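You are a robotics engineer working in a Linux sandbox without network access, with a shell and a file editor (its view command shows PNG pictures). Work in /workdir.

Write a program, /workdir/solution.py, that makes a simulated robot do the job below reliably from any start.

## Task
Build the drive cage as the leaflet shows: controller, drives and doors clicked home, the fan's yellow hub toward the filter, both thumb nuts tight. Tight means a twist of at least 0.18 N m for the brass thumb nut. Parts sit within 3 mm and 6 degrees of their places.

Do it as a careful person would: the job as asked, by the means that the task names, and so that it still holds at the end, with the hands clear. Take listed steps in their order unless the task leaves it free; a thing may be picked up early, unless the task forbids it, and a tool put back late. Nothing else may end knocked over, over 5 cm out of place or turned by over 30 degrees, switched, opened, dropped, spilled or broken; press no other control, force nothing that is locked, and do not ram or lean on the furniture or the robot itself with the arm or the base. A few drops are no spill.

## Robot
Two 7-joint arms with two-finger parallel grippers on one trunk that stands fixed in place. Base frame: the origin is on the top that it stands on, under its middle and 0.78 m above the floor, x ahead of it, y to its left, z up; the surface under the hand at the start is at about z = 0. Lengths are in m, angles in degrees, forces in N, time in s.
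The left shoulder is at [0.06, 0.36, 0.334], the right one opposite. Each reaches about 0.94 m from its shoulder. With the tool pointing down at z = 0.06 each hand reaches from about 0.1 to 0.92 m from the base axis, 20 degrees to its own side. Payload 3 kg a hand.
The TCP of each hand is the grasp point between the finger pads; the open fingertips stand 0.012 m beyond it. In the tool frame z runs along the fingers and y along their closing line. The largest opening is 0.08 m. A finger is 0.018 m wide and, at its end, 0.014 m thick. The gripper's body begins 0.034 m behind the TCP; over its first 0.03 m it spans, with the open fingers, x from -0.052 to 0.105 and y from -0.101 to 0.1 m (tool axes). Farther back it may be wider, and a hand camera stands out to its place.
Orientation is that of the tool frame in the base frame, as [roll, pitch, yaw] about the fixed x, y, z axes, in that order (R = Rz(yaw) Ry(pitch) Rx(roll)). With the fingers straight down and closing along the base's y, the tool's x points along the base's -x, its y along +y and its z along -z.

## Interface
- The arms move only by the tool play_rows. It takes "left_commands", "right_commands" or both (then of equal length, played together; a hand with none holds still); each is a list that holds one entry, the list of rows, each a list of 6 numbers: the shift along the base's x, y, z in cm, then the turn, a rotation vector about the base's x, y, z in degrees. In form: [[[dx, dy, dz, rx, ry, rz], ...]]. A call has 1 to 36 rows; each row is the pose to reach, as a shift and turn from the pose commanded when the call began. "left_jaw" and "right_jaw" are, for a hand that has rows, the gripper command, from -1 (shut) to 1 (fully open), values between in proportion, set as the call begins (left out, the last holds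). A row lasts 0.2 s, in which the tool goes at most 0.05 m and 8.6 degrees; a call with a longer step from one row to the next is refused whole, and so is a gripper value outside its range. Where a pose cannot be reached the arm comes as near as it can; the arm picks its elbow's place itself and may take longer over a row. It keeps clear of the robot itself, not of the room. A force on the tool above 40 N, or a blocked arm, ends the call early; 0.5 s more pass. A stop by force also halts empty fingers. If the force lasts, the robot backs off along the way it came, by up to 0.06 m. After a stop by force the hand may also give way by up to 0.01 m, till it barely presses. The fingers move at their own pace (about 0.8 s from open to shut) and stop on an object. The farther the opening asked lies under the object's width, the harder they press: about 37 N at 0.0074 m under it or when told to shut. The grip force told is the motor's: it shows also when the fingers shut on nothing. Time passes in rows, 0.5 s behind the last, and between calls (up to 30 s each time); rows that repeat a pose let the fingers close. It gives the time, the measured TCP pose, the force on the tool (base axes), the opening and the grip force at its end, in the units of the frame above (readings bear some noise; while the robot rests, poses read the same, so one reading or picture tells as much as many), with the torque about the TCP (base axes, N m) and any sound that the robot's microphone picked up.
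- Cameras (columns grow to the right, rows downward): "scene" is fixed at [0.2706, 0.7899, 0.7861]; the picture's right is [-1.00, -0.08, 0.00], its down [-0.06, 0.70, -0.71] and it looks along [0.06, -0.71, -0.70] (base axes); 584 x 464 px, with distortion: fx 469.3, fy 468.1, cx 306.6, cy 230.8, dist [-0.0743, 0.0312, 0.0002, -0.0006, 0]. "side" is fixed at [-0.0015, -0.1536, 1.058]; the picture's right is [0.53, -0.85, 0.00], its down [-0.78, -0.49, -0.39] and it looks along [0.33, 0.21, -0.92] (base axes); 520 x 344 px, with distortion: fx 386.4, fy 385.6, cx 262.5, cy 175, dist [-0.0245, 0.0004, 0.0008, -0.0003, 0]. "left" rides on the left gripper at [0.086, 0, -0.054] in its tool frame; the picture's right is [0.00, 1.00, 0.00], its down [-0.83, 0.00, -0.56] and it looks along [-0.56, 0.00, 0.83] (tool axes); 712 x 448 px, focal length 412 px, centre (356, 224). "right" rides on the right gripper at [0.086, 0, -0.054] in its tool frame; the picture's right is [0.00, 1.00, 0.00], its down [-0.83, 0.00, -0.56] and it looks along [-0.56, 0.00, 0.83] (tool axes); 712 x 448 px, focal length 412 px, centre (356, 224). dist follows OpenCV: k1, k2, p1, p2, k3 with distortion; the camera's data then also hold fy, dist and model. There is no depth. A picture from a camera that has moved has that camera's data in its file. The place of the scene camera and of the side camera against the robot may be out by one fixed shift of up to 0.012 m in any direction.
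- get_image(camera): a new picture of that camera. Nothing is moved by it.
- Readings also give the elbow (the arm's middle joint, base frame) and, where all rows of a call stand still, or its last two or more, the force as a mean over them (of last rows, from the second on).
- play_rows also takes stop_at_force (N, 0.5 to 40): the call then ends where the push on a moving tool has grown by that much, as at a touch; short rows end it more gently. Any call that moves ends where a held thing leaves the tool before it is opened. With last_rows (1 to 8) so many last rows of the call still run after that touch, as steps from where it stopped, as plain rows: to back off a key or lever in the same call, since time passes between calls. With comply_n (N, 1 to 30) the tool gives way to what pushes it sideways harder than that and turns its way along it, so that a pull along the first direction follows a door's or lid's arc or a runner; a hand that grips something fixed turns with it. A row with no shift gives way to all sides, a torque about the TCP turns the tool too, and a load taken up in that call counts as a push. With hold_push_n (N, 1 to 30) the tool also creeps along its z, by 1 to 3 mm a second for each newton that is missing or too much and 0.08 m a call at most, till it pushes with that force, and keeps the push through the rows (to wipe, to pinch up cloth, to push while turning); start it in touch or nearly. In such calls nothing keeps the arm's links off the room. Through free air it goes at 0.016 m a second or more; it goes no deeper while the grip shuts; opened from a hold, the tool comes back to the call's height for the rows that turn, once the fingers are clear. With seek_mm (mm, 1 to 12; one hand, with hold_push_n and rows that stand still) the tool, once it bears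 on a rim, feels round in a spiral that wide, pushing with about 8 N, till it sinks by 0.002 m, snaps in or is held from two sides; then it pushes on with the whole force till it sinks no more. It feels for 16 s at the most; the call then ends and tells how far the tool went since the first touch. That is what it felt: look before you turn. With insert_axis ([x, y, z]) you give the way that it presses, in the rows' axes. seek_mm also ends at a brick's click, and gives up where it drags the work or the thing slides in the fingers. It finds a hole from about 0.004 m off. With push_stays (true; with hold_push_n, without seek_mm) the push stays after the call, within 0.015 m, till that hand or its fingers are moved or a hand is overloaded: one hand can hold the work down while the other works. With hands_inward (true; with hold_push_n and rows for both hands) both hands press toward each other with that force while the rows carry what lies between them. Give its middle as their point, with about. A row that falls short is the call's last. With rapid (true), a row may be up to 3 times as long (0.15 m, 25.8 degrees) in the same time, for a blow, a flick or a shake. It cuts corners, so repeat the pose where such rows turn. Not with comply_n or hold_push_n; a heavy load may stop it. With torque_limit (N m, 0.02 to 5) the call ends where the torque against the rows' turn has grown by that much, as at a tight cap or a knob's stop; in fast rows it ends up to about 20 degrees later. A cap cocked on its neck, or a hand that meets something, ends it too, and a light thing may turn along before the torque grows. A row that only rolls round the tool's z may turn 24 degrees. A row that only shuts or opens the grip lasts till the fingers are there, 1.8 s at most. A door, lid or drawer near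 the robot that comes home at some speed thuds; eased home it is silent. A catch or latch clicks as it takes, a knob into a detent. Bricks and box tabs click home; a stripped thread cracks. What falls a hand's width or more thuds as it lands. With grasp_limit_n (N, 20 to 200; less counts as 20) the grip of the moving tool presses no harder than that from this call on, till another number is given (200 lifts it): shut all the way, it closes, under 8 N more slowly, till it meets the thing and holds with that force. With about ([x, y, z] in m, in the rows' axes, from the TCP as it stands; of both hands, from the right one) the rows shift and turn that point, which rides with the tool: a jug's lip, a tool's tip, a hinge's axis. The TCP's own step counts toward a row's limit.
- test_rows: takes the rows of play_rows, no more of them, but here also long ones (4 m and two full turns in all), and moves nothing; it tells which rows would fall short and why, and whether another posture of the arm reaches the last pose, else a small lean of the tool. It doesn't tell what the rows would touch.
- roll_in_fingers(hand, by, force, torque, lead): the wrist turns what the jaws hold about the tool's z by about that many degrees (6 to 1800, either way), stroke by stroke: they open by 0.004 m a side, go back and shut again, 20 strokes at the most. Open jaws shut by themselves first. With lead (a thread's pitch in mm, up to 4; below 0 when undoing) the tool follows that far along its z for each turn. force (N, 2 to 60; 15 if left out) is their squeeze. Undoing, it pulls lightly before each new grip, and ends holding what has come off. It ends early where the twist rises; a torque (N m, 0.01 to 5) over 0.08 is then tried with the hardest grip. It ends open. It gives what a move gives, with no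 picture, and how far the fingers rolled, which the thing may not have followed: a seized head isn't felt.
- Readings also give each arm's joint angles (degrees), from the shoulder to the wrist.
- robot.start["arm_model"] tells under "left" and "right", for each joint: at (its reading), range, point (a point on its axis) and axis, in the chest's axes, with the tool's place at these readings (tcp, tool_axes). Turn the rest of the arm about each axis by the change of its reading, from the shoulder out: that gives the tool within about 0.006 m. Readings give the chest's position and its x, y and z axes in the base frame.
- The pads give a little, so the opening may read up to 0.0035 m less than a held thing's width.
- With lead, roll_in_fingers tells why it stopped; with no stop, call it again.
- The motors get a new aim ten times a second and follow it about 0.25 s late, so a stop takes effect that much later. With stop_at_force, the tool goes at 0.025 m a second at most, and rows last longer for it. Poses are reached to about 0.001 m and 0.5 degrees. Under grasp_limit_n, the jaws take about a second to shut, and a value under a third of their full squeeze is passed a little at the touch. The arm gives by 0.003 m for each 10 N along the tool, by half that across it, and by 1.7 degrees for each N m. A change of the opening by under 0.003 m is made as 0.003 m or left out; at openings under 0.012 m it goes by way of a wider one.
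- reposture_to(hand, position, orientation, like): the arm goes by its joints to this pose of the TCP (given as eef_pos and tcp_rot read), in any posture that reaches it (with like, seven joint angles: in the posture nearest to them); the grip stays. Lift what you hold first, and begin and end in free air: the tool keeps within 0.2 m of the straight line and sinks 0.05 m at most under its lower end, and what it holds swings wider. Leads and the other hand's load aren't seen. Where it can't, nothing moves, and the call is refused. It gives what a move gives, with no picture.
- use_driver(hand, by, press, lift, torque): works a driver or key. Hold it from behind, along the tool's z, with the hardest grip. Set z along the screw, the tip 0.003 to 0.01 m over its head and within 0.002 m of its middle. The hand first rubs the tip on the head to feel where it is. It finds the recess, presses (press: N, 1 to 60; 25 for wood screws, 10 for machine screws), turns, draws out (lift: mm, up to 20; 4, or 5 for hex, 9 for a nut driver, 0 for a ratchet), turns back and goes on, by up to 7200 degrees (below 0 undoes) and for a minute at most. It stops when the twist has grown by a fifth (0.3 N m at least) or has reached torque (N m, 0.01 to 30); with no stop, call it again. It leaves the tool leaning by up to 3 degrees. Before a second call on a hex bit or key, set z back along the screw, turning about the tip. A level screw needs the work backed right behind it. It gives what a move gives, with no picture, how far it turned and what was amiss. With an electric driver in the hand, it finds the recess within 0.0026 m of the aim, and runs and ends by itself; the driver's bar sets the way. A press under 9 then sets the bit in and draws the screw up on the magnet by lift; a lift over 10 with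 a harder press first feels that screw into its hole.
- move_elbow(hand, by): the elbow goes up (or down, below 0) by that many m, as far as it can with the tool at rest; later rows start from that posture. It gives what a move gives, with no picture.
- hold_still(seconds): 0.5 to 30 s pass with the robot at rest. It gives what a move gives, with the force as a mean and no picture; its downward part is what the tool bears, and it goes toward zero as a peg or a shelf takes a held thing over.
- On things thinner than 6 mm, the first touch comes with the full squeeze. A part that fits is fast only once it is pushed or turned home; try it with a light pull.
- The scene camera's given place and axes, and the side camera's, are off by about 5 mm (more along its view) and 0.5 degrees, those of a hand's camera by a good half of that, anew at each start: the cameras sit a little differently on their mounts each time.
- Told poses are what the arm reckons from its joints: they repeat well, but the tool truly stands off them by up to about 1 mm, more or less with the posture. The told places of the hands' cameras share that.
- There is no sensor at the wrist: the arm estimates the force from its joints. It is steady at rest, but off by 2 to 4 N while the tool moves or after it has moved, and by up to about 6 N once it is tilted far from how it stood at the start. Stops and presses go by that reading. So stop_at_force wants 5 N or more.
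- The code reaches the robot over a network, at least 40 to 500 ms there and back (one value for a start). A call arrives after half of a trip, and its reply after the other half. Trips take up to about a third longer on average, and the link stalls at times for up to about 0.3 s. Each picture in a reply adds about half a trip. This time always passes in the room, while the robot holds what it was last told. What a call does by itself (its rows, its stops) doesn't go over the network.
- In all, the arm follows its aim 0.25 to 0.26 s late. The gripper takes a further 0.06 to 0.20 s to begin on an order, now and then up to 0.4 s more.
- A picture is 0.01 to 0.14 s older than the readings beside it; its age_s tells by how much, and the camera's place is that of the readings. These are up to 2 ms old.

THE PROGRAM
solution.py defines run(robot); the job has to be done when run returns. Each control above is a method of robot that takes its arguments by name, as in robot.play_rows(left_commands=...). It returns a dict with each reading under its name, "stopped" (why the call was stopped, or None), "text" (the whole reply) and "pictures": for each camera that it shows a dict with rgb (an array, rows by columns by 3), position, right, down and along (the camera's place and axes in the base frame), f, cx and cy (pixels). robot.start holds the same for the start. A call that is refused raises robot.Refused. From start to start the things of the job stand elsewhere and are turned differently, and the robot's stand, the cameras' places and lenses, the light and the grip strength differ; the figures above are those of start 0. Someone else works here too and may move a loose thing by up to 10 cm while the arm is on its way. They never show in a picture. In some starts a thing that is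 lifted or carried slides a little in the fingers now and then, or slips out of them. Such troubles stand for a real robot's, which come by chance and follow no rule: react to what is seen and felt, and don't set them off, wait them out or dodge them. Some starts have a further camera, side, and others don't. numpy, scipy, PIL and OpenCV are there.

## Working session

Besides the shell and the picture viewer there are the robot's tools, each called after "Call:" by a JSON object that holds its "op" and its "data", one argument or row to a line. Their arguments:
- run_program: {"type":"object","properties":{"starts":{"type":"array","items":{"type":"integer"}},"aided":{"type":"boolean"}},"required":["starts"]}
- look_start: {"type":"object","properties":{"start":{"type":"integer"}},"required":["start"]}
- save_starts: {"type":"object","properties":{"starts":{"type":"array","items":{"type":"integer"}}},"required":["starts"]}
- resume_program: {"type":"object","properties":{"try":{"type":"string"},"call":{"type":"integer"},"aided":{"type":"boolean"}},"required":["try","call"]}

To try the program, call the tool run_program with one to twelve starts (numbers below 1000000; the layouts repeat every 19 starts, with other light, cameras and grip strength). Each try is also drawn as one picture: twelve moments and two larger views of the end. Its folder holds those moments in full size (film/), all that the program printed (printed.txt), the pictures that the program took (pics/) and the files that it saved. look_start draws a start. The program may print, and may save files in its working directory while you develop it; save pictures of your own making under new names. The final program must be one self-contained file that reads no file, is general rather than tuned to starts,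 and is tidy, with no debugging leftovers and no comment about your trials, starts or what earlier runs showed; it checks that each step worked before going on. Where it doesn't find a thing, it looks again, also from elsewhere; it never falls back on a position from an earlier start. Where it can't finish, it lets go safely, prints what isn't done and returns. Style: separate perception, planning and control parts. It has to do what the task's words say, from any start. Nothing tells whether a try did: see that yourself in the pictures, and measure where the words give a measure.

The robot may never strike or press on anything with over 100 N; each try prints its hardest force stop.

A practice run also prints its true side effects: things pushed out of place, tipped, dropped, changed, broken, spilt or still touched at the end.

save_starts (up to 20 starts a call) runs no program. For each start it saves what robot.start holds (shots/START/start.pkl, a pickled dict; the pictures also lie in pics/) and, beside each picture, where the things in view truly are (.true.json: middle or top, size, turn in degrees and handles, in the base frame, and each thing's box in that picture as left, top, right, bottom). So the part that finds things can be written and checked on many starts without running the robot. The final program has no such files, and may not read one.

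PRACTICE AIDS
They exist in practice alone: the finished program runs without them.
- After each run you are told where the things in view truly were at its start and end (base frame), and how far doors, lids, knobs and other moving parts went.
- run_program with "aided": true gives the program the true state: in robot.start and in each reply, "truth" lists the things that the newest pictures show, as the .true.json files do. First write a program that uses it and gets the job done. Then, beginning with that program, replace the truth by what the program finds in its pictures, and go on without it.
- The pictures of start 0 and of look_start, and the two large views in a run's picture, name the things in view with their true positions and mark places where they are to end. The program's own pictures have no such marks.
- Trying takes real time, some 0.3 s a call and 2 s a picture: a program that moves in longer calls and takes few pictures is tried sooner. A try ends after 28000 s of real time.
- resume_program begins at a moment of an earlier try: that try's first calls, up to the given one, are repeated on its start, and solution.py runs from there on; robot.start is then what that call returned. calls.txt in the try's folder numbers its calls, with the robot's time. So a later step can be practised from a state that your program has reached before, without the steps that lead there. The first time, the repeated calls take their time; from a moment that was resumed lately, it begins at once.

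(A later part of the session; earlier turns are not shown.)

```bash
cd /workdir; cat src/i_planner.py
```

```text
# --- Ways for the arms.

CRUISE = 0.19  # nothing but the leaflet is higher than this
HOVER = 0.008  # a part is lined up this far over its mouth
FINGERTIP = 0.0122
NUT_OPENING, NUT_HOLD = 0.036, 0.0105  # the fingers around a nut on its stud, and the TCP over its middle
NUT_START = 0.005  # a nut meets the thread a little more than this over its seat
PRESS_POINTS = {"controller": (-3.2, 0, 55), "drive": (0, 0, 50), "fan": (0, 0, 35), "filter": (0, -16, 64.2),
                "door": (0, -11, 14.4), "bar": (0, 0, 4)}
AIMS = ("ready", "upright", "elsewhere")  # why a part is set down: to go in next, to turn it, or only to free it
ROUTE_MARGIN, LINK_MARGIN, HAND_MARGIN, ARMS_MARGIN = 0.015, 0.005, 0.0008, 0.015
DRAG = 0.045  # how far a part that no hand can take is dragged at a time
PATIENCE = 10.0  # seconds of computing after which a search for ways makes do with what it has
BODY_MARGIN = 0.028  # the robot may stop a wrist that comes this near to its mast or to the other arm's base
PARKING_SPOTS = ((0.4, 0.42, 0.42), (0.3, 0.42, 0.55), (0.25, 0.42, 0.7), (0.25, 0.3, 0.7), (0.3, 0.58, 0.62))


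def trace(start, *goals, step=0.012, turn_step=6.0):
    """Poses in even steps along straight lines through the goals."""
    poses = []
    for goal in goals:
        distance, angle = gap_between(start, goal)
        count = int(max(1, np.ceil(distance / step), np.ceil(angle / turn_step)))
        poses += blend(start, goal, np.arange(1, count + 1) / count)
        start = goal
    return poses


def raised(pose, gear, height=CRUISE):
    """The pose straight above, at which all of the gear is at least at that height."""
    return shift(z=max(0.0, height - gear.at(pose).bottom())) @ pose


def spread_out(postures, apart):
    """Those postures that differ by so many degrees from all before them."""
    kept = np.ones(len(postures), bool)
    for index, posture in enumerate(postures):
        if kept[index]:
            kept[index + 1:] &= np.abs(postures[index + 1:] - posture).max(1) > apart
    return postures[kept]


def patiently(options, seconds=PATIENCE):
    """Yields options until so much time has been spent on them."""
    end = time.process_time() + seconds
    return itertools.takewhile(lambda _: time.process_time() < end, options)


def lean_of(tool):
    return 180 - tilt_of(tool)


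class Way:
    """A stretch of tool poses. The arm comes to the first one through free air with `gear` (its hand and load),
    and goes on in straight lines; `checks` are pairs of boxes (hand, room) that must stay apart there."""

    def __init__(self, arm, poses, gear, checks=()):
        self.arm, self.poses, self.gear, self.checks = arm, poses, gear, checks
        self.postures, self.cost, self.effort = None, np.inf, np.inf  # the effort leaves out the journey to it


class Planner:
    def __init__(self, scene, arms):
        self.scene, self.arms = scene, arms
        self.stows = {arm: self.find_stows(arm) for arm in arms}

    def room(self, without=()):
        return sum((arm.body.base for arm in self.arms), self.scene.boxes(without))

    def partner(self, arm):
        return next(other for other in self.arms if other is not arm)

    @staticmethod
    def sweep(arm, postures, gear):
        """The room that an arm and its gear take in some postures, without the shoulder."""
        return arm.body.boxes(postures, slice(1, None)) + gear.at(arm.linkage.state(postures)[0])

    def whole_sweep(self, arm, postures, gear):
        return self.sweep(arm, postures, gear) + arm.body.boxes(postures, slice(1))

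    def find_stows(self, arm):
        """Postures in which an arm can wait, the easiest first, each with the room that it takes."""
        postures = [spread_out(arm.linkage.postures(shift(x, y * arm.side, z) @ DOWN), 18) for x, y, z in PARKING_SPOTS]
        costs = np.concatenate([arm.linkage.strain(q) + 0.12 * rank for rank, q in enumerate(postures)])
        return [(q, self.sweep(arm, q, hand_boxes(0.08)), arm.body.boxes(q, slice(1)))
                for q in np.vstack(postures)[np.argsort(costs)][:np.sum(costs < 1.6)] if abs(q[0]) < 100]

    def free_stows(self, arm, avoid, room):
        """Yields the rank and posture of each stow that stays clear of both rooms."""
        for rank, (posture, limb, shoulder) in enumerate(self.stows[arm]):
            if avoid.clears(shoulder) and avoid.clears(limb) and limb.clears(room, 0.02):
                yield rank, posture

    def hindrance(self, way, postures, room):
        """What it costs to get the other arm out of a way; infinite where that can't be done."""
        needed = self.whole_sweep(way.arm, postures, way.gear).grown(ARMS_MARGIN / MM + 4)
        return next((0.3 * (rank > 0) for rank, _ in self.free_stows(self.partner(way.arm), needed, room)), np.inf)

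    def paths(self, way, starts):
        return way.arm.linkage.follow(starts, trace(way.poses[0], *way.poses[1:], step=0.04, turn_step=10))

    def solve(self, way, room, avoid=None):
        """Chooses the postures for a way. Returns it, or None where there are none. The other arm is taken to
        stand aside, unless the room that it keeps is given as `avoid`."""
        arm, linkage, room = way.arm, way.arm.linkage, room + (avoid or NO_BOXES)
        headroom = way.gear.at(way.poses[0]).clearance(room, far=ROUTE_MARGIN + 0.003)
        if headroom < 0.007 or not all(hand.clears(around, HAND_MARGIN) for hand, around in way.checks):
            return None
        paths = self.paths(way, spread_out(linkage.postures(way.poses[0]), 8))
        journeys = np.abs(paths[:, 0] - arm.q).max(1) / 300
        costs = (linkage.strain(paths.reshape(-1, 7)).reshape(paths.shape[:2]).max(1) + journeys
                 + 30 * (ROUTE_MARGIN + 0.003 - headroom))
        for batch in np.split(np.argsort(costs), [2, 12]):
            batch = batch[costs[batch] < min(way.cost, 4.0)]
            gaps = arm.body.gaps(paths[batch], room, ROUTE_MARGIN + 0.003)
            for index, gap in zip(batch, gaps):
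                cost = costs[index] + 30 * (ROUTE_MARGIN + 0.003 - gap[0])
                if gap.min() > LINK_MARGIN and gap[0] > 0.007 and cost < way.cost:
                    wrist = arm.body.boxes(paths[index], slice(3, None))
                    cost += 40 * (BODY_MARGIN - wrist.clearance(self.partner(arm).body.base + MAST, BODY_MARGIN))
                    cost += 0.0 if avoid else self.hindrance(way, paths[index], room)
                    if cost < way.cost:
                        way.postures, way.cost, way.effort = paths[index], cost, cost - journeys[index]
        return way if way.postures is not None else None

    def shortcut(self, way, room):
        """The postures of a short straight move to the start of a way, where that does as well as a route."""
        arm = way.arm
        distance, angle = gap_between(arm.aim, way.poses[0])
        if distance > 0.2 or angle > 45:
            return None
        paths = self.paths(Way(arm, [arm.aim] + way.poses, way.gear), arm.q)
        onward = paths[:, -len(way.postures):].reshape(-1, 7)
        margin = min(ROUTE_MARGIN, arm.gear().at([arm.aim, way.poses[0]]).clearance(room) - MM)
        if (not len(paths) or arm.linkage.strain(onward).max() > way.cost + 0.3
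                or arm.body.gaps(paths, room, 0.01).min() < LINK_MARGIN
                or not arm.gear().at(trace(arm.aim, way.poses[0])).clears(room, margin)):
            return None
        return paths[0]

    # Routes through free air: straight lines in the joints.

    def swing(self, arm, a, b):
        return a + np.linspace(0, 1, 2 + int(np.abs(b - a).max() / 4))[:, None] * (b - a)

    def passable(self, arm, a, b, gear, room, margin):
        postures = self.swing(arm, a, b)
        points = arm.linkage.state(postures)[0][:, :3, 3]
        line = unit(points[-1] - points[0])
        along = np.clip((points - points[0]) @ line, 0, np.linalg.norm(points[-1] - points[0]))
        return (np.linalg.norm(points - points[0] - np.outer(along, line), axis=1).max() < 0.17
                and points[:, 2].min() > points[[0, -1], 2].min() - 0.035
                and self.sweep(arm, postures, gear).clears(room, margin))

    def stopovers(self, arm, goal, gear, room, count):
        """Free postures that a route to the goal may pass through: above both ends, and around the line between."""
        lifted = [q for end in (arm.q, goal) for tool in arm.linkage.state(end)[0] for path in arm.linkage.follow(
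            end, [shift(z=z) @ tool for z in (0.04, 0.08, 0.12, 0.16)]) for q in path[2::2]]
        random = np.random.default_rng(count)
        shares = random.uniform(-0.1, 1.1, (6 * count, 1))
        spread = np.array([18, 18, 14, 18, 14, 18, 20]) * np.linspace(0.4, 1.0 + count / 60, len(shares))[:, None]
        postures = arm.q + shares * (goal - arm.q) + spread * random.normal(size=spread.shape)
        tools, most = arm.linkage.state(postures)[0], max(1.6, *arm.linkage.strain(np.array([arm.q, goal])))
        postures = postures[(arm.linkage.leeway(postures) > 8) & (tools[:, 2, 2] < -0.4) & (tools[:, 2, 3] > CRUISE)
                            & (arm.linkage.strain(postures) < most)]
        postures = [*lifted, *(stow[0] for stow in self.stows[arm][:3]), *postures]
        return list(itertools.islice((q for q in postures if self.sweep(arm, q, gear).clears(room, 0.02)), count))

    def route(self, arm, goal, gear, room, banned=()):
        """The postures by which the arm gets to a goal posture, or None. It doesn't begin with a banned one."""
        margin = min(ROUTE_MARGIN, self.sweep(arm, np.array([arm.q, goal]), gear).clearance(room) - 0.002)
        if margin < -0.012:
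            return None
        if not banned and self.passable(arm, arm.q, goal, gear, room, margin):
            return [goal]
        for count in (40, 120):
            stops = [arm.q, goal] + self.stopovers(arm, goal, gear, room, count)
            queue, reached = [(0.0, 0.0, [0])], set()
            while queue:
                _, cost, path = heapq.heappop(queue)
                a, b = stops[path[-2:][0]], stops[path[-1]]
                if (path[-1] in reached or len(path) == 2 and any(np.abs(b - q).max() < 1 for q in banned)
                        or len(path) > 1 and not self.passable(arm, a, b, gear, room, margin)):
                    continue
                if path[-1] == 1:
                    return [stops[i] for i in path[1:]]
                reached.add(path[-1])
                for index in set(range(len(stops))) - reached:
                    total = cost + 30 + np.abs(stops[index] - b).max()
                    onward = np.abs(goal - stops[index]).max() + 30 * (index != 1)
                    heapq.heappush(queue, (total + 1.3 * onward, total, path + [index]))
        return None

    # Ways to look, to stand aside, to pick and to place.

    def viewings(self, arm, target, views, blinds=NO_BOXES, avoid=None):
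        """Yields the ways to those views (distance, heading, pitch from straight down) that can be taken."""
        room = self.room([self.partner(arm).load])
        for distance, yaw, pitch in views:
            optic = np.degrees(np.arccos(arm.mount[2, 2]))
            tool = turn("z", yaw) @ turn("y", optic - pitch) @ DOWN
            camera = tool @ arm.mount
            tool[:3, 3] = target - distance * camera[:3, 2] - camera[:3, 3]
            ray = Boxes.spanning((pm(1), pm(1), (20, distance / MM - 60))).at(tool @ arm.mount)
            if ray.clears(blinds):
                way = self.solve(Way(arm, [tool], arm.gear()), room, avoid)
                if way and way.cost < 2.0:
                    yield way

    def observings(self, way, place):
        """Yields ways for the other hand to see a part that comes along a way into its place, by its face."""
        other, cage = self.partner(way.arm), self.scene.cage
        target = carry(cage.pose, [*place.pose[:2, 3], RIM * MM + 0.03])
        yaw = -other.side * abs(heading(cage.pose))
        views = [(d, yaw + more, pitch) for pitch, more, d in itertools.product((55, 45), (0, 20, -20, 45, -45), (0.33, 0.4))]
        avoid = (self.sweep(way.arm, way.postures, way.gear) + way.arm.boxes()).grown(12)
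        return self.viewings(other, target, views, PALM.at(way.poses[1]), avoid)

    def parkings(self, arm, avoid):
        """Yields ways to postures that leave the room `avoid` free."""
        for _, posture in self.free_stows(arm, avoid, self.room([arm.load])):
            way = Way(arm, list(arm.linkage.state(posture)[0]), arm.gear())
            way.postures, way.cost = posture[None], -np.inf
            yield way

    def picking(self, arm, thing, grasp):
        """The way to a grasp from where the hand's camera sees it, and up again."""
        tool, hand = thing.pose @ grasp.hold, hand_boxes(grasp.opening)
        room, others = self.room(), self.room([thing])
        top = raised(tool, HULLS[thing.kind].at(inverse(grasp.hold)) + hand)
        back, up = -tool[:3, 2], np.array([0, 0, 1.0])
        for away in (back * max(0.11, 0.2 - tool[2, 3]), back * 0.11, unit(back + up) * 0.12, up * 0.12):
            entry = shift(*away) @ tool
            checks = [(hand.at(trace(entry, tool)), room), (hand.at(trace(tool, top)), others)]
            way = self.solve(Way(arm, [entry, tool, top], hand, checks), room)
            if way:
                return way
        return None

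    def lowest_rise(self, arm, grasp, place, seated):
        """How far over its seat a part still is where the hand can take it no lower; None if that is too high."""
        rises = np.arange(place.drop, (NUT_START if place.kind == "nut" else 0) - 1e-6, -MM)
        hands = hand_boxes(grasp.released()).at([shift(z=z) @ seated @ grasp.hold for z in rises])
        free = hands.clearances(self.room([arm.load]), far=0.004).reshape(len(rises), -1).min(1)
        count = np.cumprod(free > 1.5 * HAND_MARGIN).sum()
        return rises[count - 1] if count else None

    def placing(self, arm, kind, grasp, place, symmetries=None):
        """The way that brings a held part over its place and as far down as the hand can go."""
        room, hand = self.room([arm.load]), hand_boxes(grasp.released())
        gear, best = hand + HULLS[kind].at(inverse(grasp.hold)), None
        for symmetry in symmetries or place.symmetries:
            seated = self.scene.cage.pose @ place.pose @ symmetry
            rise = self.lowest_rise(arm, grasp, place, seated)
            if rise is not None:
                lowest, hover = (shift(z=z) @ seated @ grasp.hold for z in (rise, place.entry + HOVER))
                entry = raised(hover, gear)
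                way = self.solve(Way(arm, [entry, hover, lowest], gear, [(hand.at(trace(entry, hover)), room)]), room)
                if way and (best is None or way.cost < best.cost):
                    way.symmetry, best = symmetry, way
        return best

    def handiest(self, ways, last):
        """Of some ways the one that is easiest, with the arm that was used last if that will do."""
        room = self.room()
        return min(filter(None, (self.solve(way, room) for way in ways)), default=None,
                   key=lambda way: way.cost + (way.arm is not last) + gap_between(way.arm.aim, way.poses[0])[1] / 100)

    def pressing(self, thing, rise, last):
        """The way of shut fingertips onto a part that stands over its seat: above it, touching it, and home."""
        hand, ways = hand_boxes(0.0), []
        for arm, yaw in grid(self.arms, (90, -90, 0, 180)):
            home = thing.pose @ shift(*np.array(PRESS_POINTS[thing.kind]) * MM) @ shift(z=FINGERTIP) @ turn("z", yaw) @ DOWN
            touch = shift(z=max(rise, 0.0)) @ home
            checks = [(hand.at(shift(z=-2 * MM) @ home), self.room([thing]))]
            ways.append(Way(arm, [raised(touch, hand), touch, home], hand_boxes(arm.gap), checks))
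        return self.handiest(ways, last)

    def screwing(self, nut, rise, last):
        """The way of open fingers down around a nut on its stud, with room for the wrist to roll."""
        hand, ways = hand_boxes(NUT_OPENING), []
        for arm, yaw in grid(self.arms, range(0, 360, 45)):
            tool = shift(*nut.pose[:3, 3]) @ shift(z=max(rise, 0.0) + NUT_HOLD) @ turn("z", yaw) @ DOWN
            ways.append(Way(arm, [raised(tool, hand), tool], hand + ROLLING))
        return self.handiest(ways, last)

    def lowerings(self, arm, thing):
        """Yields ways straight down onto free spots of the table, for a part whose hold isn't known."""
        room, size = self.room([thing]), thing.shape.radius / MM
        gear = hand_boxes(arm.gap) + Boxes.spanning((pm(size), pm(size), (0, 2 * size)))
        for spot, yaw in grid(self.free_spots(arm, thing)[:8], (0, 45, -45, 90, -90)):
            tool = shift(*spot, FINGERTIP + 2 * MM) @ turn("z", yaw) @ DOWN
            checks = [(hand_boxes(0.08).at(trace(shift(z=0.2) @ tool, tool)), room)]
            way = self.solve(Way(arm, [raised(tool, gear, 0.05), tool], arm.gear(), checks), room)
            if way:
                yield way

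    def grasp_options(self, thing, arms, grasps=None):
        """Triples of a cost, an arm and a grasp that leaves the hand clear of everything, the likeliest first."""
        grasps = [g for g in (grasps_of(thing.kind) if grasps is None else grasps) if lean_of(thing.pose @ g.hold) < 48]
        best = {}
        for grasp, gap in zip(grasps, hand_room(grasps, thing.pose, self.room([thing]))):
            cost = grasp.cost + (lean_of(thing.pose @ grasp.hold) / 50) ** 2 + max(0.0, 0.002 - gap) * 100
            if gap > 1.3 * HAND_MARGIN and cost < best.get(grasp.family, (np.inf,))[0]:
                best[grasp.family] = cost, grasp
        options = [(cost + max(0.0, -thing.pose[1, 3] * arm.side) * 3 + self.distrust(thing, arm, grasp), arm, grasp)
                   for cost, grasp in best.values() for arm in arms]
        return sorted(options, key=lambda option: option[0])

    @staticmethod
    def distrust(thing, arm, grasp):
        """What counts against a grasp from the failed tries of the same one, and of any from the same direction."""
        return sum(0.6 * (tried.family == grasp.family) + 0.6 * (tried.hold[:3, 2] @ grasp.hold[:3, 2] > 0.985)
                   for other, tried in thing.tries if other is arm)

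    def grasp_again(self, arm, thing, grasp, planned):
        """The grasp of the same family for a part that was seen anew; None if the part is far from where it was
        planned for, or if none fits."""
        if thing.kind == "nut":
            thing.pose = thing.pose @ turn("z", heading(inverse(thing.pose) @ planned))
        distance, angle = gap_between(planned, thing.pose)
        if distance > 0.015 or angle > 12:
            return None
        family = [g for g in (rough_grasps(thing, grasp.family) if grasp.rough else grasps_of(thing.kind))
                  if g.family == grasp.family and gap_between(thing.pose @ g.hold, planned @ grasp.hold)[1] < 15]
        return next((option[2] for option in self.grasp_options(thing, [arm], family)), None)

    def fetching(self, thing, place, arms, last=None, enough=0.0):
        """The best arm, grasp and way to pick a part so that it can go straight into its place."""
        best = (np.inf, None)
        for cost, arm, grasp in self.grasp_options(thing, arms):
            cost += 0.0 if arm is last else 0.3
            if cost + 0.5 < best[0]:
                placing = self.placing(arm, thing.kind, grasp, place)
                way = placing and self.picking(arm, thing, grasp)
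                if way and cost + way.cost + placing.cost < best[0]:
                    best = cost + way.cost + placing.cost, (thing, grasp, way)
                    if best[0] < enough:
                        break
        return best

    def next_pick(self, things, place, last):
        """The part, grasp and way to pick next: for the place if one will do, else to set it down in a better way.
        None if no hand can take any of the things."""
        plan = min((self.fetching(thing, place, self.arms, last) for thing in things), key=lambda option: option[0])[1]
        if plan:
            return plan
        for limit, aim in grid((1.6, np.inf), AIMS):
            options = [(*option, thing) for thing in things if not (thing.set_down and aim == "elsewhere" and limit < np.inf)
                       for option in self.grasp_options(thing, self.arms, rough_grasps(thing) if aim == "elsewhere" else None)]
            for _, thing, grasp, way in patiently(self.easiest_first(options, aim), 2 * PATIENCE):
                if way.effort < limit and self.setting_down(way.arm, thing, grasp, place, aim):
                    return thing, grasp, way
        return None

    def easiest_first(self, options, aim):
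        """Yields the options (cost, arm, grasp, thing) that serve an aim with their ways, by their total cost."""
        solved = []
        for cost, arm, grasp, thing in patiently(sorted(options, key=lambda option: option[0]), 2 * PATIENCE):
            while solved and solved[0][0] < cost + 0.8:
                yield solved.pop(0)
            way = self.stances_for(thing, grasp, aim) and self.picking(arm, thing, grasp)
            if way:
                solved = sorted(solved + [(cost + way.cost, thing, grasp, way)], key=lambda option: option[0])
        yield from solved

    @staticmethod
    def stances_for(thing, grasp, aim):
        """The poses at the table's origin in which a grasp can set a part down for an aim, the most upright first."""
        tilt, lying = tilt_of(thing.pose), frame((0, 0, 0), thing.pose[:3, :3])
        limit = {"ready": 45 if thing.kind == "door" else 95, "upright": tilt - 10, "elsewhere": tilt + 10}[aim]
        poses = [s.pose for s in sorted(STANCES[thing.kind], key=lambda s: s.tilt) if s.steady and s.tilt < limit]
        if aim == "elsewhere" and tilt > 20:
            poses.append(shift(z=-carry(lying, thing.shape.corners)[:, 2].min()) @ lying)
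        fall = 15 * MM if aim == "elsewhere" and thing.kind != "door" else 2 * MM  # where the fingers reach under it
        return [pose for pose in poses if lean_of(pose @ grasp.hold) < 48
                and hand_boxes(grasp.released()).at(pose @ grasp.hold).bottom() > -fall]

    def free_spots(self, arm, thing):
        """Points on the table with room around them, those that lie well for the arm first."""
        (near, far), (right, left) = self.scene.extent
        points = np.array(grid(np.arange(max(near, 0.15), far - 0.08, 0.03), np.arange(right + 0.08, left - 0.08, 0.03)))
        probes = Boxes.spanning((pm(1), pm(1), (2, 100))).at([shift(x, y) for x, y in points])
        things = sum((t.boxes() for t in self.scene.things if t is not thing), MAST + Boxes.dots(self.scene.clutter))
        gaps = probes.clearances(sum((other.body.base for other in self.arms), things), far=0.12)
        costs = (np.linalg.norm(points - [0.48, 0.25 * arm.side], axis=1)
                 + 0.5 * np.linalg.norm(points - thing.pose[:2, 3], axis=1) - 3 * gaps)
        spots = []
        for index in np.argsort(costs):
            if gaps[index] > thing.shape.radius + 0.015 and all(np.linalg.norm(points[index] - s) > 0.07 for s in spots):
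                spots.append(points[index])
        return spots

    def setting_down(self, arm, thing, grasp, place, aim):
        """A pose on the table that serves an aim, and the way to set the part down in it; None if there is none."""
        room, hand = self.room([thing]), hand_boxes(grasp.released())
        gear, now = hand + HULLS[thing.kind].at(inverse(grasp.hold)), thing.pose @ grasp.hold
        best, tolerated, end = (np.inf, None), 2.2, time.process_time() + PATIENCE
        for stance, spot in grid(self.stances_for(thing, grasp, aim), self.free_spots(arm, thing)[:10]):
            poses = [shift(*spot) @ turn("z", yaw) @ stance for yaw in range(0, 360, 30)]
            for pose in sorted(poses, key=lambda p: gap_between(p @ grasp.hold, now)[1]):
                tool = shift(z=max(0.8 * MM, MM - hand.at(pose @ grasp.hold).bottom())) @ pose @ grasp.hold
                entry, away = raised(tool, gear, 0.1), tool @ shift(z=-0.11)
                checks = [(hand.at(trace(entry, tool, away)), room)]
                way = time.process_time() < end and self.solve(Way(arm, [entry, tool, away], gear, checks), room)
                if way and way.effort < 1.3 and way.cost + 0.9 < best[0]:
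                    effort = self.effort_from(thing, pose, place, aim) if stays(thing.kind, pose) else 1.0
                    cost = way.cost + (min(effort, 2.5) if aim == "elsewhere" else effort)
                    best = (cost, (pose, way)) if cost < best[0] else best
            if best[0] < tolerated:
                break
            tolerated += 0.4 * (best[1] is not None)
        return best[1]

    def effort_from(self, thing, pose, place, aim):
        """How hard it is to pick a part up from a pose: for its place, or else to turn it more upright."""
        now, thing.pose = thing.pose, pose
        try:
            plan = self.fetching(thing, place, self.arms, enough=3.0)[1]
            if plan or aim == "ready":
                return plan[2].effort if plan else np.inf
            options = [(*option, thing) for option in self.grasp_options(thing, self.arms)]
            return next((0.5 + way.effort for *_, way in self.easiest_first(options, "upright")), np.inf)
        finally:
            thing.pose = now

    def drag_shifts(self, thing):
        """Shifts over the table that run a part into nothing, those that leave the most room around it first."""
        others = sum((t.boxes() for t in self.scene.things if t is not thing), MAST + self.arms[0].body.base + self.arms[1].body.base)
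        hull, (low, high) = thing.boxes(), np.transpose(self.scene.extent)
        now, down, shifts = min(hull.clearance(others), 0.0), shift(z=MM - hull.bottom()), []
        for yaw in range(0, 360, 20):
            step = shift(*turn("z", yaw)[:3, 0] * DRAG)
            end = carry(step @ thing.pose, thing.shape.centre)[:2]
            if hull.at(trace(np.eye(4), step)).clears(others, now - MM) and np.all((end > low + 0.08) & (end < high - 0.08)):
                shifts.append((hull.at(down @ step).clearance(others, far=0.1) + 0.05 * min(np.linalg.norm(end), 0.45), step))
        return [step for _, step in sorted(shifts, key=lambda option: -option[0])]

    def dragging(self, thing):
        """The way of shut fingertips onto a part and along with it into more room: above it, on it, and moved."""
        hand, room, skin = hand_boxes(0.0), self.room([thing]), carry(thing.pose, skin_of(thing.kind))
        middle, long = carry(thing.pose, thing.shape.centre), thing.pose[:3, np.ptp(thing.shape.corners, axis=0).argmax()]
        for step, along, lean in patiently(itertools.product(self.drag_shifts(thing)[:6], both_ways(0.5), both_ways(25, 45)),
                                           3 * PATIENCE):
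            point = middle + along * thing.shape.radius * long
            top = skin[np.linalg.norm(skin[:, :2] - point[:2], axis=1) < 0.012, 2].max(initial=0.0)
            ways = []
            for arm, yaw in grid(self.arms, range(0, 360, 30)):
                tool = turn("z", yaw) @ turn("y", lean) @ DOWN
                tips = finger_boxes(0.0).at(tool).corners().reshape(-1, 3)
                touch = shift(*[*point[:2], top] - tips[tips[:, 2] < tips[:, 2].min() + MM].mean(0)) @ tool
                poses = [raised(touch, hand), touch, step @ touch, raised(step @ touch, hand)]
                ways.append(Way(arm, poses, hand, [(hand.at(trace(*poses)), room)]))
            if way := self.handiest(ways, None):
                return way
        return None
```

```bash
cd /workdir; cat src/k_job.py
```

```text
# --- The job.

SURVEY = ((0.36, 0.37, 5), (0.17, 0.13, -15), (0.36, 0.12, 0), (0.56, 0.15, 18))  # x, y to the arm's side, pitch
SIDES = (((-40, -70, -10, -100), (25, 10, -10)), ((40, 70, 100, 10), (25, 10, -10)),
         ((0, 20, -20, 60, -60), (-5, -20)), ((110, -110, 85, -85, 140, -140), (35, 20)))
SEARCH_ORDER = ("bar", "door", "controller", "filter", "drive", "fan", "nut")  # the easiest to tell first
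TOUCH, PUSHES = 12.0, (20.0, 27.0, 33.0)  # newtons: a stop at a touch, and pushes that click a part home
ATTEMPTS = 14
PLAINLY_SEEN = 0.75  # the share of a part's edges that leaves no doubt about its pose
SEATED, CLICKED = 0.0022, 0.0035  # how far over its seat a part may be measured: as such, and once clicked or tight


class Surveyor:
    """Points the hand cameras at the table to find the parts."""

    def __init__(self, scene, vision, planner, motion):
        self.scene, self.vision, self.planner, self.motion = scene, vision, planner, motion

    def snap(self, arm):
        picture = self.motion.snap(arm)
        if arm.hand in self.vision.greys:
            picture.balance(self.vision.greys[arm.hand])
        return picture

    def look(self, target, views, arms=None, without=()):
        """A list with the picture from the first view that an empty hand can take; empty if there is none."""
        for arm in arms or sorted(self.motion.arms, key=lambda a: -a.side * target[1]):
            ways = self.planner.viewings(arm, np.array(target), views, self.scene.solid_room(without))
            if not arm.load and self.motion.reach_any(ways):
                return [self.snap(arm)]
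        return []

    def survey(self, needed):
        """Finds the cage and the parts, and calibrates the cameras."""
        scene, vision, pictures = self.scene, self.vision, []
        for arm in self.motion.arms:
            own = [picture for x, y, pitch in SURVEY for picture in self.look(
                (x, y * arm.side, 0), [(d, yaw, pitch) for yaw, d in grid((0, 20, -20), (0.5, 0.55))], [arm])]
            vision.learn_camera(arm.hand, arm.mount, own)
            pictures += own
        scans = vision.scans(pictures)
        for kind in ("cage", "leaflet"):
            vision.discover(scans, kind, 1)
        if not scene.of_kind("cage"):
            self.search("cage", (0.35, 0.0))
        scene.extent = table_extent(scans, scene.cage.pose[:2, 3], scene.extent)
        log("extent", np.array(scene.extent))  #D
        middle = carry(scene.cage.pose, (0, 0, 0.1))
        around = [picture for arm, yaw in grid(self.motion.arms, (-75, 0, 75, 150)) for picture in self.look(
            middle, [(d, arm.side * yaw + more, 20) for more, d in grid((0, -15, 15), (0.3, 0.35))], [arm], [scene.cage])]
        vision.calibrate(around)
        pictures += around
        scans = vision.scans(pictures)
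        for kind in SEARCH_ORDER:
            vision.discover(scans, kind, needed.count(kind))
        scene.surveyed, scene.clutter = True, clutter(scans, scene.extent, scene.solid_room())
        del scans
        for thing in scene.parts():
            vision.polish(thing, pictures)
        log_scene(self)  #D
        for thing in sorted(scene.parts(), key=lambda t: t.merit):
            if thing.merit < 0.55:
                self.inspect(thing)
        for kind in SEARCH_ORDER:
            for _ in range(needed.count(kind) - len(scene.of_kind(kind))):
                likely = scene.of_kind(kind) or scene.of_kind("drive" if kind in ("controller", "filter") else "bar")
                self.search(kind, (likely or [scene.cage])[0].pose[:2, 3])
        vision.find_rests(pictures)
        log_scene(self)  #D

    def close_views(self, target, without, distances=(0.28, 0.36), sides=SIDES[:2]):
        """Pictures of a point from some sides, each given by its headings and pitches."""
        return [picture for yaws, pitches in sides for picture in self.look(
            target, [(d, yaw, pitch) for pitch, d, yaw in itertools.product(pitches, distances, yaws)], without=without)]

    def all_round(self, target):
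        """Pictures of a point from all sides that the hands get to, with the fingers out of the way."""
        for arm in self.motion.arms:
            if not arm.load:
                self.motion.set_fingers(arm, 0.08)
        return self.close_views(target, self.scene.things, sides=SIDES)

    def inspect(self, thing):
        """Looks closely at a loose thing. Where it isn't there, it is struck from the scene."""
        middle = carry(thing.pose, thing.shape.centre)
        pictures = self.close_views(middle, [thing])
        merit = pictures and self.vision.track(thing, pictures) and thing.merit
        if pictures and merit < PLAINLY_SEEN:
            pictures += self.close_views(middle, [thing], sides=SIDES[2:])
            fallen = self.vision.find_fallen(thing.kind, pictures, thing.pose, thing)
            if fallen and fallen.merit > merit + 0.1:
                thing.pose, thing.merit, thing.facing_known = fallen.pose, fallen.merit, False
            elif not merit:
                self.scene.things.remove(thing)
        log_truth(thing)  #D
        return thing in self.scene.things

    def inspect_around(self, things):
        """Looks closely at some things and at the loose parts next to them."""
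        room = sum((thing.boxes() for thing in things), NO_BOXES)
        for thing in self.scene.parts():
            if thing.place is None and not thing.boxes().clears(room, 0.04):
                thing.inspected = True
                if not self.inspect(thing):
                    self.scene.lost.append(thing)

    def settle_facing(self, thing):
        """Looks at a plate's faces to tell which way it is turned."""
        target, normal, pictures = carry(thing.pose, thing.shape.centre), heading(thing.pose), []
        for side in (180, 0):
            pictures += self.look(target, [(d, (normal + side + more + 180) % 360 - 180, pitch) for pitch, more, d in
                                           itertools.product((35, 22), (0, 25, -25, 45, -45), (0.26, 0.34))], without=[thing])
            if pictures and self.vision.faces_right_way(thing, pictures[-1:]):
                break
        else:
            if not self.inspect(thing):
                self.scene.lost.append(thing)
                raise Trouble("it isn't where it was")
            self.vision.faces_right_way(thing, pictures + self.all_round(target), surely=False)
        thing.facing_known = True

    def cage_views(self, place):
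        """Yields growing lists of pictures of a place: from where the hands are, then from more sides."""
        pictures = [self.snap(arm) for arm in self.motion.arms if not arm.load]
        yield pictures
        target = carry(self.scene.cage.pose, [*place.pose[:2, 3], RIM * MM])
        for yaws in ((-60, -90, -30), (60, 90, 30), (0, 180)):
            pictures = pictures + self.look(target, [(d, yaw, pitch) for pitch, d, yaw in itertools.product(
                (25, 10), (0.24, 0.3), yaws)], without=self.scene.things)
            yield pictures[-3:]

    def height_over_seat(self, thing):
        """How far over its seat a part is seen. Where it isn't seen in its place at all, it counts as lost."""
        for pictures in self.cage_views(thing.place):
            rise = self.vision.rise_in_place(thing, pictures)
            if rise is not None:
                log_truth(thing)  #D
                return rise
        self.scene.lose(thing)
        raise Trouble("it isn't in its place")

    def find_again(self, lost, places):
        """Finds a lost part: in a free place that it may have fallen into, or else on the table."""
        cage = self.scene.cage
        for place in places:
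            seat = Thing(lost.kind, cage.pose @ place.pose)
            if (place.kind == lost.kind != "nut" and not self.scene.occupant(place)
                    and np.linalg.norm((seat.pose - lost.pose)[:2, 3]) < 0.04):
                seat.place = place
                if any(self.vision.rise_in_place(seat, pictures) is not None
                       for pictures in itertools.islice(self.cage_views(place), 2)):
                    self.scene.things.append(seat)
                    break
        else:
            found = self.search(lost.kind, lost.pose[:2, 3], self.scene.landing(lost))
            if gap_between(found.pose, lost.pose)[0] < 0.005:
                found.tries, found.set_down, found.hard_to_see = lost.tries, lost.set_down, True
        self.scene.lost.remove(lost)

    def search_views(self, near):
        """Yields lists of pictures of the table, from a point outward."""
        yield self.close_views((*near, 0.02), self.scene.things, (0.36, 0.44))
        (low, far), (right, left) = self.scene.extent
        spots = grid(np.linspace(max(low, 0.08), far - 0.2, 3), np.linspace(right + 0.12, left - 0.12, 4))
        for yaws, spot in grid(((0, 30, -30), (90, -90, 60, -60)), sorted(spots, key=lambda s: np.linalg.norm(s - near))):
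            yield self.look((*spot, 0.0), [(d, yaw, pitch) for pitch, d, yaw in itertools.product(
                (5, 25, -15), (0.4, 0.5), yaws)], without=self.scene.things)

    def search(self, kind, near, guess=None):
        """Looks over the table until one more thing of a kind is found: in one of its stances, or else lying anyhow,
        at a guessed pose or wherever its tints show."""
        scene, vision, guesses, examined = self.scene, self.vision, [] if guess is None else [guess], []
        for pictures in filter(None, self.search_views(np.array(near))):
            for thing in vision.discover(vision.scans(pictures), kind, 1):
                log("found", kind, thing.merit, thing.pose)  #D
                if (kind == "cage" or len(pictures) > 1 and vision.track(thing, pictures) and thing.merit > PLAINLY_SEEN
                        or self.inspect(thing)):
                    log_truth(thing)  #D
                    return thing
            if kind != "cage" and (spot := stray_spot(kind, vision.strays(pictures), scene.extent, examined)) is not None:
                examined.append(spot)
                guesses.append(shift(*spot))
            while guesses:
                guess = guesses.pop(0)
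                close = self.all_round(guess[:3, 3])
                if close and (thing := vision.find_fallen(kind, close, guess)):
                    scene.things.append(thing)
                    log_truth(thing)  #D
                    return thing
        raise Trouble(f"the {kind} can't be found")


class Handler:
    """Picks parts up and sets them down."""

    def __init__(self, scene, vision, planner, motion, surveyor):
        self.scene, self.vision, self.planner, self.motion, self.surveyor = scene, vision, planner, motion, surveyor
        self.last_arm = None

    def pick(self, thing, grasp, way):
        """Takes a part, following it in the hand's pictures. Returns early where it has to be planned anew."""
        arm, motion, planned = way.arm, self.motion, thing.pose
        log("pick", thing.kind, arm.hand, thing.pose, "hold", grasp.hold, grasp.opening)  #D
        thing.tries.append((arm, grasp))
        motion.set_fingers(arm, grasp.opening)
        motion.reach(way)
        pictures, away = [], unit((way.poses[0] - way.poses[1])[:3, 3])
        trusted, thing.hard_to_see = thing.hard_to_see, False
        for back in (0.055, 0.015):
            pictures.append(self.surveyor.snap(arm))
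            if not (self.vision.track(thing, pictures) or self.vision.track(thing, pictures[-1:]) or trusted):
                self.scene.lose(thing)
                raise Trouble("it isn't where it was")
            log_truth(thing)  #D
            grasp = self.planner.grasp_again(arm, thing, grasp, planned)
            if grasp is None:
                return motion.rise(arm)
            if not motion.move(arm, shift(*away * back) @ thing.pose @ grasp.hold, step=0.02, opening=grasp.opening,
                               guard=TOUCH + 3):
                raise Trouble("the hand met something")
        if not motion.move(arm, thing.pose @ grasp.hold, step=0.005, guard=TOUCH):
            raise Trouble("the fingers met something")
        motion.move(arm, arm.aim, opening=0.0)
        log(" grip", arm.gap / MM, grasp.width / MM, arm.force)  #D
        if not grasp.fits(arm.gap):
            motion.move(arm, arm.aim, opening=grasp.opening)
            raise Trouble("the fingers didn't close on it")
        thing.pose = swivelled(thing.pose, grasp.skew, arm.tool[:3, 3])
        arm.take(thing, grasp)
        self.last_arm = arm
        if not motion.move(arm, shift(z=0.025) @ arm.aim, step=0.005, guard=TOUCH + 6):
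            self.release(arm)
            raise Trouble("it doesn't come up freely")
        thing.tries = []
        motion.move(arm, raised(arm.aim, arm.gear()), step=0.03)

    def measure(self, arm, observer=None, anew=True):
        """Finds out how the held part sits in the fingers; unless `anew`, that is nearly known. Returns how well the
        pictures bear it out."""
        thing = arm.load
        pictures = [self.surveyor.snap(a) for a in (arm, observer) if a]
        sights = [self.vision.anchored(p, [thing]) if observer else self.vision.sight(p, [thing]) for p in pictures]
        fit = self.vision.held_pose(thing, arm.tool, sights, anew)
        log(" held", fit.support, fit.count, inverse(thing.pose) @ fit.pose)  #D
        if fit.support < 0.45 * anew or not arm.holds_well():
            thing.doubts += 1
            raise Trouble("it can't be made out in the fingers")
        thing.pose = fit.pose
        arm.take(thing, arm.grasp)
        log_truth(thing)  #D
        return fit.support

    def set_down(self, arm, place):
        """Lays the held part on the table, so that it can be taken in a better way."""
        thing, motion = arm.load, self.motion
        if not arm.grasp.rough:
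            self.measure(arm)
        plan = next(filter(None, (self.planner.setting_down(arm, thing, arm.grasp, place, aim) for aim in AIMS)), None)
        if plan is None:
            return self.put_away(arm)
        pose, way = plan
        log("set down", pose)  #D
        motion.reach(way)
        if not motion.move(arm, shift(z=0.015) @ way.poses[1], step=0.02, guard=TOUCH):
            thing.doubts += 1
            raise Trouble("it met something on the way down")
        motion.move(arm, way.poses[1], step=0.005, guard=TOUCH)
        self.release(arm)
        thing.pose, thing.set_down = pose, True
        motion.move(arm, way.poses[2], step=0.02)
        if not stays(thing.kind, pose):
            self.scene.lose(thing)

    def drag(self, thing, way):
        """Presses on a part with the shut fingertips and draws it over the table."""
        arm, motion, (_, touch, moved, _) = way.arm, self.motion, way.poses
        log("drag", thing.kind, arm.hand, touch, moved)  #D
        motion.set_fingers(arm, 0.0)
        motion.reach(way)
        self.scene.lose(thing)
        if (motion.move(arm, shift(z=0.012) @ touch, step=0.015, guard=TOUCH)
                and not motion.move(arm, shift(z=-0.008) @ touch, step=0.002, guard=TOUCH)):
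            start = arm.tool
            motion.move(arm, shift(z=-2.5 * MM) @ arm.aim)
            motion.move(arm, moved @ inverse(touch) @ arm.aim, step=0.004, guard=PUSHES[0])
            log(" dragged", arm.tool, arm.force)  #D
            thing.pose = shift(*(arm.tool - start)[:2, 3]) @ thing.pose
        motion.move(arm, raised(arm.aim, arm.gear()), step=0.02)

    def put_away(self, arm):
        """Lowers what the fingers hold, however it sits in them, until it touches the table, and lets go."""
        thing, motion = arm.load, self.motion
        way = motion.reach_any(self.planner.lowerings(arm, thing))
        if way is None:
            raise Trouble("there is no room to set it down")
        log("put away", way.poses[1])  #D
        motion.move(arm, way.poses[1], step=0.005, guard=TOUCH)
        arm.load = arm.grasp = None
        self.scene.lose(thing)
        motion.move(arm, arm.aim, opening=min(0.08, arm.gap + 0.03))
        motion.move(arm, way.poses[0], step=0.02)

    def release(self, arm):
        opening = arm.grasp.released()
        if not arm.holds_well():
            raise Trouble("it has slid in the fingers")
        arm.load = arm.grasp = None
        self.motion.move(arm, arm.aim, opening=opening)

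    def recover(self):
        """Notes what has left the fingers, brings both hands up into free air, and gets rid of a doubtful hold."""
        for arm in self.motion.arms:
            if arm.load and arm.gap < EMPTY_GAP:
                self.scene.lose(arm.load)
                arm.load = arm.grasp = None
            if not arm.load and arm.gap > arm.opening + 2 * MM:
                self.motion.move(arm, arm.aim, opening=arm.gap + RELEASE)
            self.motion.rise(arm)
        for arm in self.motion.arms:
            if arm.load and (arm.load.doubts > 1 or not arm.holds_well()):
                self.put_away(arm)


class Job:
    """Takes the parts to their places one after the other."""

    def __init__(self, robot):
        self.scene, self.arms = Scene(), [Arm(hand, robot.start) for hand in HANDS]
        self.vision, self.planner = Vision(self.scene), Planner(self.scene, self.arms)
        self.motion = Motion(robot, self.arms, self.planner)
        self.surveyor = Surveyor(self.scene, self.vision, self.planner, self.motion)
        self.handler = Handler(self.scene, self.vision, self.planner, self.motion, self.surveyor)
        self.places, self.done, self.clicks_before = leaflet_places(), 0, 0

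    def build(self):
        if not self.scene.surveyed:
            self.surveyor.survey([place.kind for place in self.places])
        for place in self.places[self.done:]:
            self.fill(place)
            self.done += 1

    def fill(self, place):
        """Gets a part into a place and home, trying anew after each trouble."""
        for attempt in range(ATTEMPTS):
            try:
                log("=== fill", place.kind, place.pose[0, 3] / MM)  #D
                if attempt:
                    self.handler.recover()
                for _ in range(12):
                    if self.scene.occupant(place):
                        return self.seat(self.scene.occupant(place))
                    self.advance(place)
                raise Trouble("no hand gets a good hold of it")
            except Trouble as trouble:
                log("TROUBLE", trouble)  #D
                print(f"{place.kind}: {trouble}")
        raise Trouble(f"the {place.kind} doesn't go into its place")

    def advance(self, place):
        """Takes the next step toward filling a place."""
        arm = next((arm for arm in self.arms if arm.load), None)
        loose = [thing for thing in self.scene.of_kind(place.kind) if thing.place is None]
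        loose = [thing for thing in loose if not thing.boxes().clears(self.scene.cage.boxes(), 0.003)] or loose
        if arm and not arm.holds_well():
            raise Trouble("it has slid in the fingers")
        if arm and not arm.grasp.rough and self.planner.placing(arm, place.kind, arm.grasp, place):
            self.insert(arm, place)
        elif arm:
            self.handler.set_down(arm, place)
        elif self.scene.lost:
            self.surveyor.find_again(self.scene.lost[0], self.places[self.done:])
        elif unsure := [thing for thing in loose if rivals_of(thing) and not thing.facing_known]:
            self.surveyor.settle_facing(unsure[0])
        elif plan := self.planner.next_pick(loose, place, self.handler.last_arm):
            self.handler.pick(*plan)
        elif plan := next(((t, way) for t in loose if t.inspected and (way := self.planner.dragging(t))), None):
            self.handler.drag(*plan)
        else:
            self.surveyor.inspect_around(loose)
            raise Trouble("no hand can take it as it lies")

    def insert(self, arm, place):
        """Lines the held part up over its place, lowers it into the cage and lets go."""
        thing, motion, handler = arm.load, self.motion, self.handler
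        motion.reach(way := self.planner.placing(arm, place.kind, arm.grasp, place))
        view = motion.reach_any(self.planner.observings(way, place), may_disturb=False)
        observer = view and view.arm
        log(" observer", observer and observer.tool)  #D
        seated = self.scene.cage.pose @ place.pose @ way.symmetry
        hover = shift(z=place.entry + HOVER) @ seated
        handler.measure(arm, observer)
        way = self.planner.placing(arm, place.kind, arm.grasp, place, [way.symmetry])
        if way is None:
            return
        if not motion.move(arm, way.poses[0], guard=TOUCH + 6) or not motion.move(arm, way.poses[1], step=0.015, guard=TOUCH):
            thing.doubts += 1
            raise Trouble("it met something over the cage")
        for _ in range(3):
            if handler.measure(arm, observer, anew=False) < 0.5:
                handler.measure(arm, observer)
            miss = np.linalg.norm(carry(thing.pose, thing.shape.corners) - carry(hover, thing.shape.corners), axis=1).max()
            log(" miss", miss / MM, inverse(hover) @ thing.pose)  #D
            rise = self.planner.lowest_rise(arm, arm.grasp, place, seated)
            if rise is None or miss > 0.02:
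                return motion.rise(arm)
            motion.move(arm, hover @ arm.grasp.hold, step=0.012, guard=TOUCH)
            if miss < 2.5 * MM:
                break
        self.clicks_before = motion.clicks
        self.lower(arm, place, seated, rise)
        if place.kind == "nut":
            return self.start_nut(arm, place)
        handler.release(arm)
        thing.pose, thing.place = seated, place
        motion.move(arm, shift(z=0.02) @ arm.aim, step=0.01)
        motion.move(arm, raised(arm.aim, arm.gear()))

    def lower(self, arm, place, seated, rise):
        """Lowers the held part into its place, to a height over its seat. Where it catches, it is tried a little
        to either side; once in its mouth it gets a firmer push."""
        push, over, offsets = TOUCH, MM * place.clicks, np.array([0, -1, 1, 0]) * arm.side * MM
        for attempt, aside in enumerate(offsets):
            home = seated @ shift(x=aside) @ arm.grasp.hold
            if attempt:
                self.motion.move(arm, shift(z=arm.tool[2, 3] - home[2, 3] + 2 * MM) @ home, step=0.005)
            self.motion.move(arm, shift(z=rise + over) @ home, step=0.005, guard=push)
            height = arm.load.pose[2, 3] - seated[2, 3]
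            log(" lowered", height / MM, rise / MM, aside / MM, arm.force)  #D
            if height < rise + 2.5 * MM:
                return
            if height < place.entry - 0.7 * MM:
                push, over = PUSHES[0], 0.0 if rise > MM else -4 * MM
        arm.load.doubts += 1
        raise Trouble("it caught on the way in")

    def seat(self, thing):
        """Gets a part that is in its place all the way home; one that sticks out is to be taken out again."""
        place, felt = thing.place, np.inf
        for attempt in range(4):
            rise = self.surveyor.height_over_seat(thing)
            locked = thing.tight or place.clicks and self.motion.clicks > self.clicks_before
            at_rest = thing.kind != "nut" and (attempt > 1 or not place.clicks)
            if min(rise, felt) < (CLICKED if locked else SEATED) and rise < 2 * CLICKED and (locked or at_rest):
                return
            if thing.kind == "nut":
                self.tighten(thing, rise)
            elif attempt < 3:
                felt = self.press(thing, rise)
        if thing.kind != "nut" and rise > 2 * CLICKED:
            thing.pose, thing.place = shift(z=rise) @ thing.pose, None
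        raise Trouble("it doesn't go home")

    def press(self, thing, rise):
        """Presses on a part with the shut fingertips, harder until it clicks. Returns how far over its seat they
        felt it; infinite if they didn't."""
        motion = self.motion
        way = self.planner.pressing(thing, rise, self.handler.last_arm)
        if way is None:
            raise Trouble("no hand can press it")
        arm, (above, touch, home) = way.arm, way.poses
        motion.reach(way)
        motion.set_fingers(arm, 0.0)
        motion.move(arm, shift(z=0.006) @ touch, step=0.01, guard=TOUCH)
        for push in PUSHES if thing.place.clicks else (TOUCH,):
            motion.move(arm, shift(z=-0.016) @ home, step=0.001, guard=push)
            felt = arm.tool[2, 3] - home[2, 3]
            log(" pressed", push, felt / MM, arm.force, motion.clicks - self.clicks_before)  #D
            motion.move(arm, shift(z=0.005) @ arm.aim)
            if motion.clicks > self.clicks_before:
                break
        motion.move(arm, shift(z=0.02) @ touch, step=0.02)
        motion.move(arm, above)
        return felt if felt > -CLICKED else np.inf

    def start_nut(self, arm, place):
        """Turns the held nut onto the thread of its stud."""
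        thing, motion = arm.load, self.motion
        if not arm.holds_well():
            raise Trouble("it has left the fingers")
        arm.load = arm.grasp = None
        thing.pose, thing.place = self.scene.cage.pose @ place.pose, place
        motion.screw(arm, 540)
        motion.move(arm, shift(z=0.03) @ arm.aim, step=0.01, opening=NUT_OPENING)
        motion.move(arm, raised(arm.aim, arm.gear()))

    def tighten(self, thing, rise):
        """Runs a started nut down until its twist rises, and measures the twist again on a new grip."""
        motion = self.motion
        way = self.planner.screwing(thing, rise, self.handler.last_arm)
        if way is None:
            raise Trouble("no hand can turn it")
        arm = way.arm
        motion.reach(way)
        motion.set_fingers(arm, NUT_OPENING)
        if not motion.move(arm, way.poses[1], step=0.01, guard=TOUCH):
            raise Trouble("the fingers met something")
        for turns in np.diff(np.r_[np.arange(0, rise / MM / NUT_LEAD + 1.4, 2.5), rise / MM / NUT_LEAD + 1.5]):
            if motion.screw(arm, 360 * turns):
                break
        thing.tight = any(motion.wrench(arm, share * NUT_TWIST) for share in (1.0, 0.9, 0.8, 0.8))
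        motion.move(arm, shift(z=0.03) @ arm.aim, step=0.01)
        motion.move(arm, raised(arm.aim, arm.gear()))

    def finish(self):
        """Sets down what is still held, and takes both hands clear."""
        for _ in range(3):
            try:
                self.handler.recover()
                for arm in self.arms:
                    if arm.load:
                        self.handler.put_away(arm)
                for arm in self.arms:
                    self.motion.park(arm)
                return
            except Trouble as trouble:
                print(f"Clearing up: {trouble}")


def run(robot):
    job = Job(robot)
    log_begin(job, robot)  #D
    try:
        job.build()
        print("The drive cage is built.")
    except Trouble as trouble:
        print(f"Stopped: {trouble}")
        print("Not done:", ", ".join(place.kind for place in job.places[job.done:]))
    job.finish()
```

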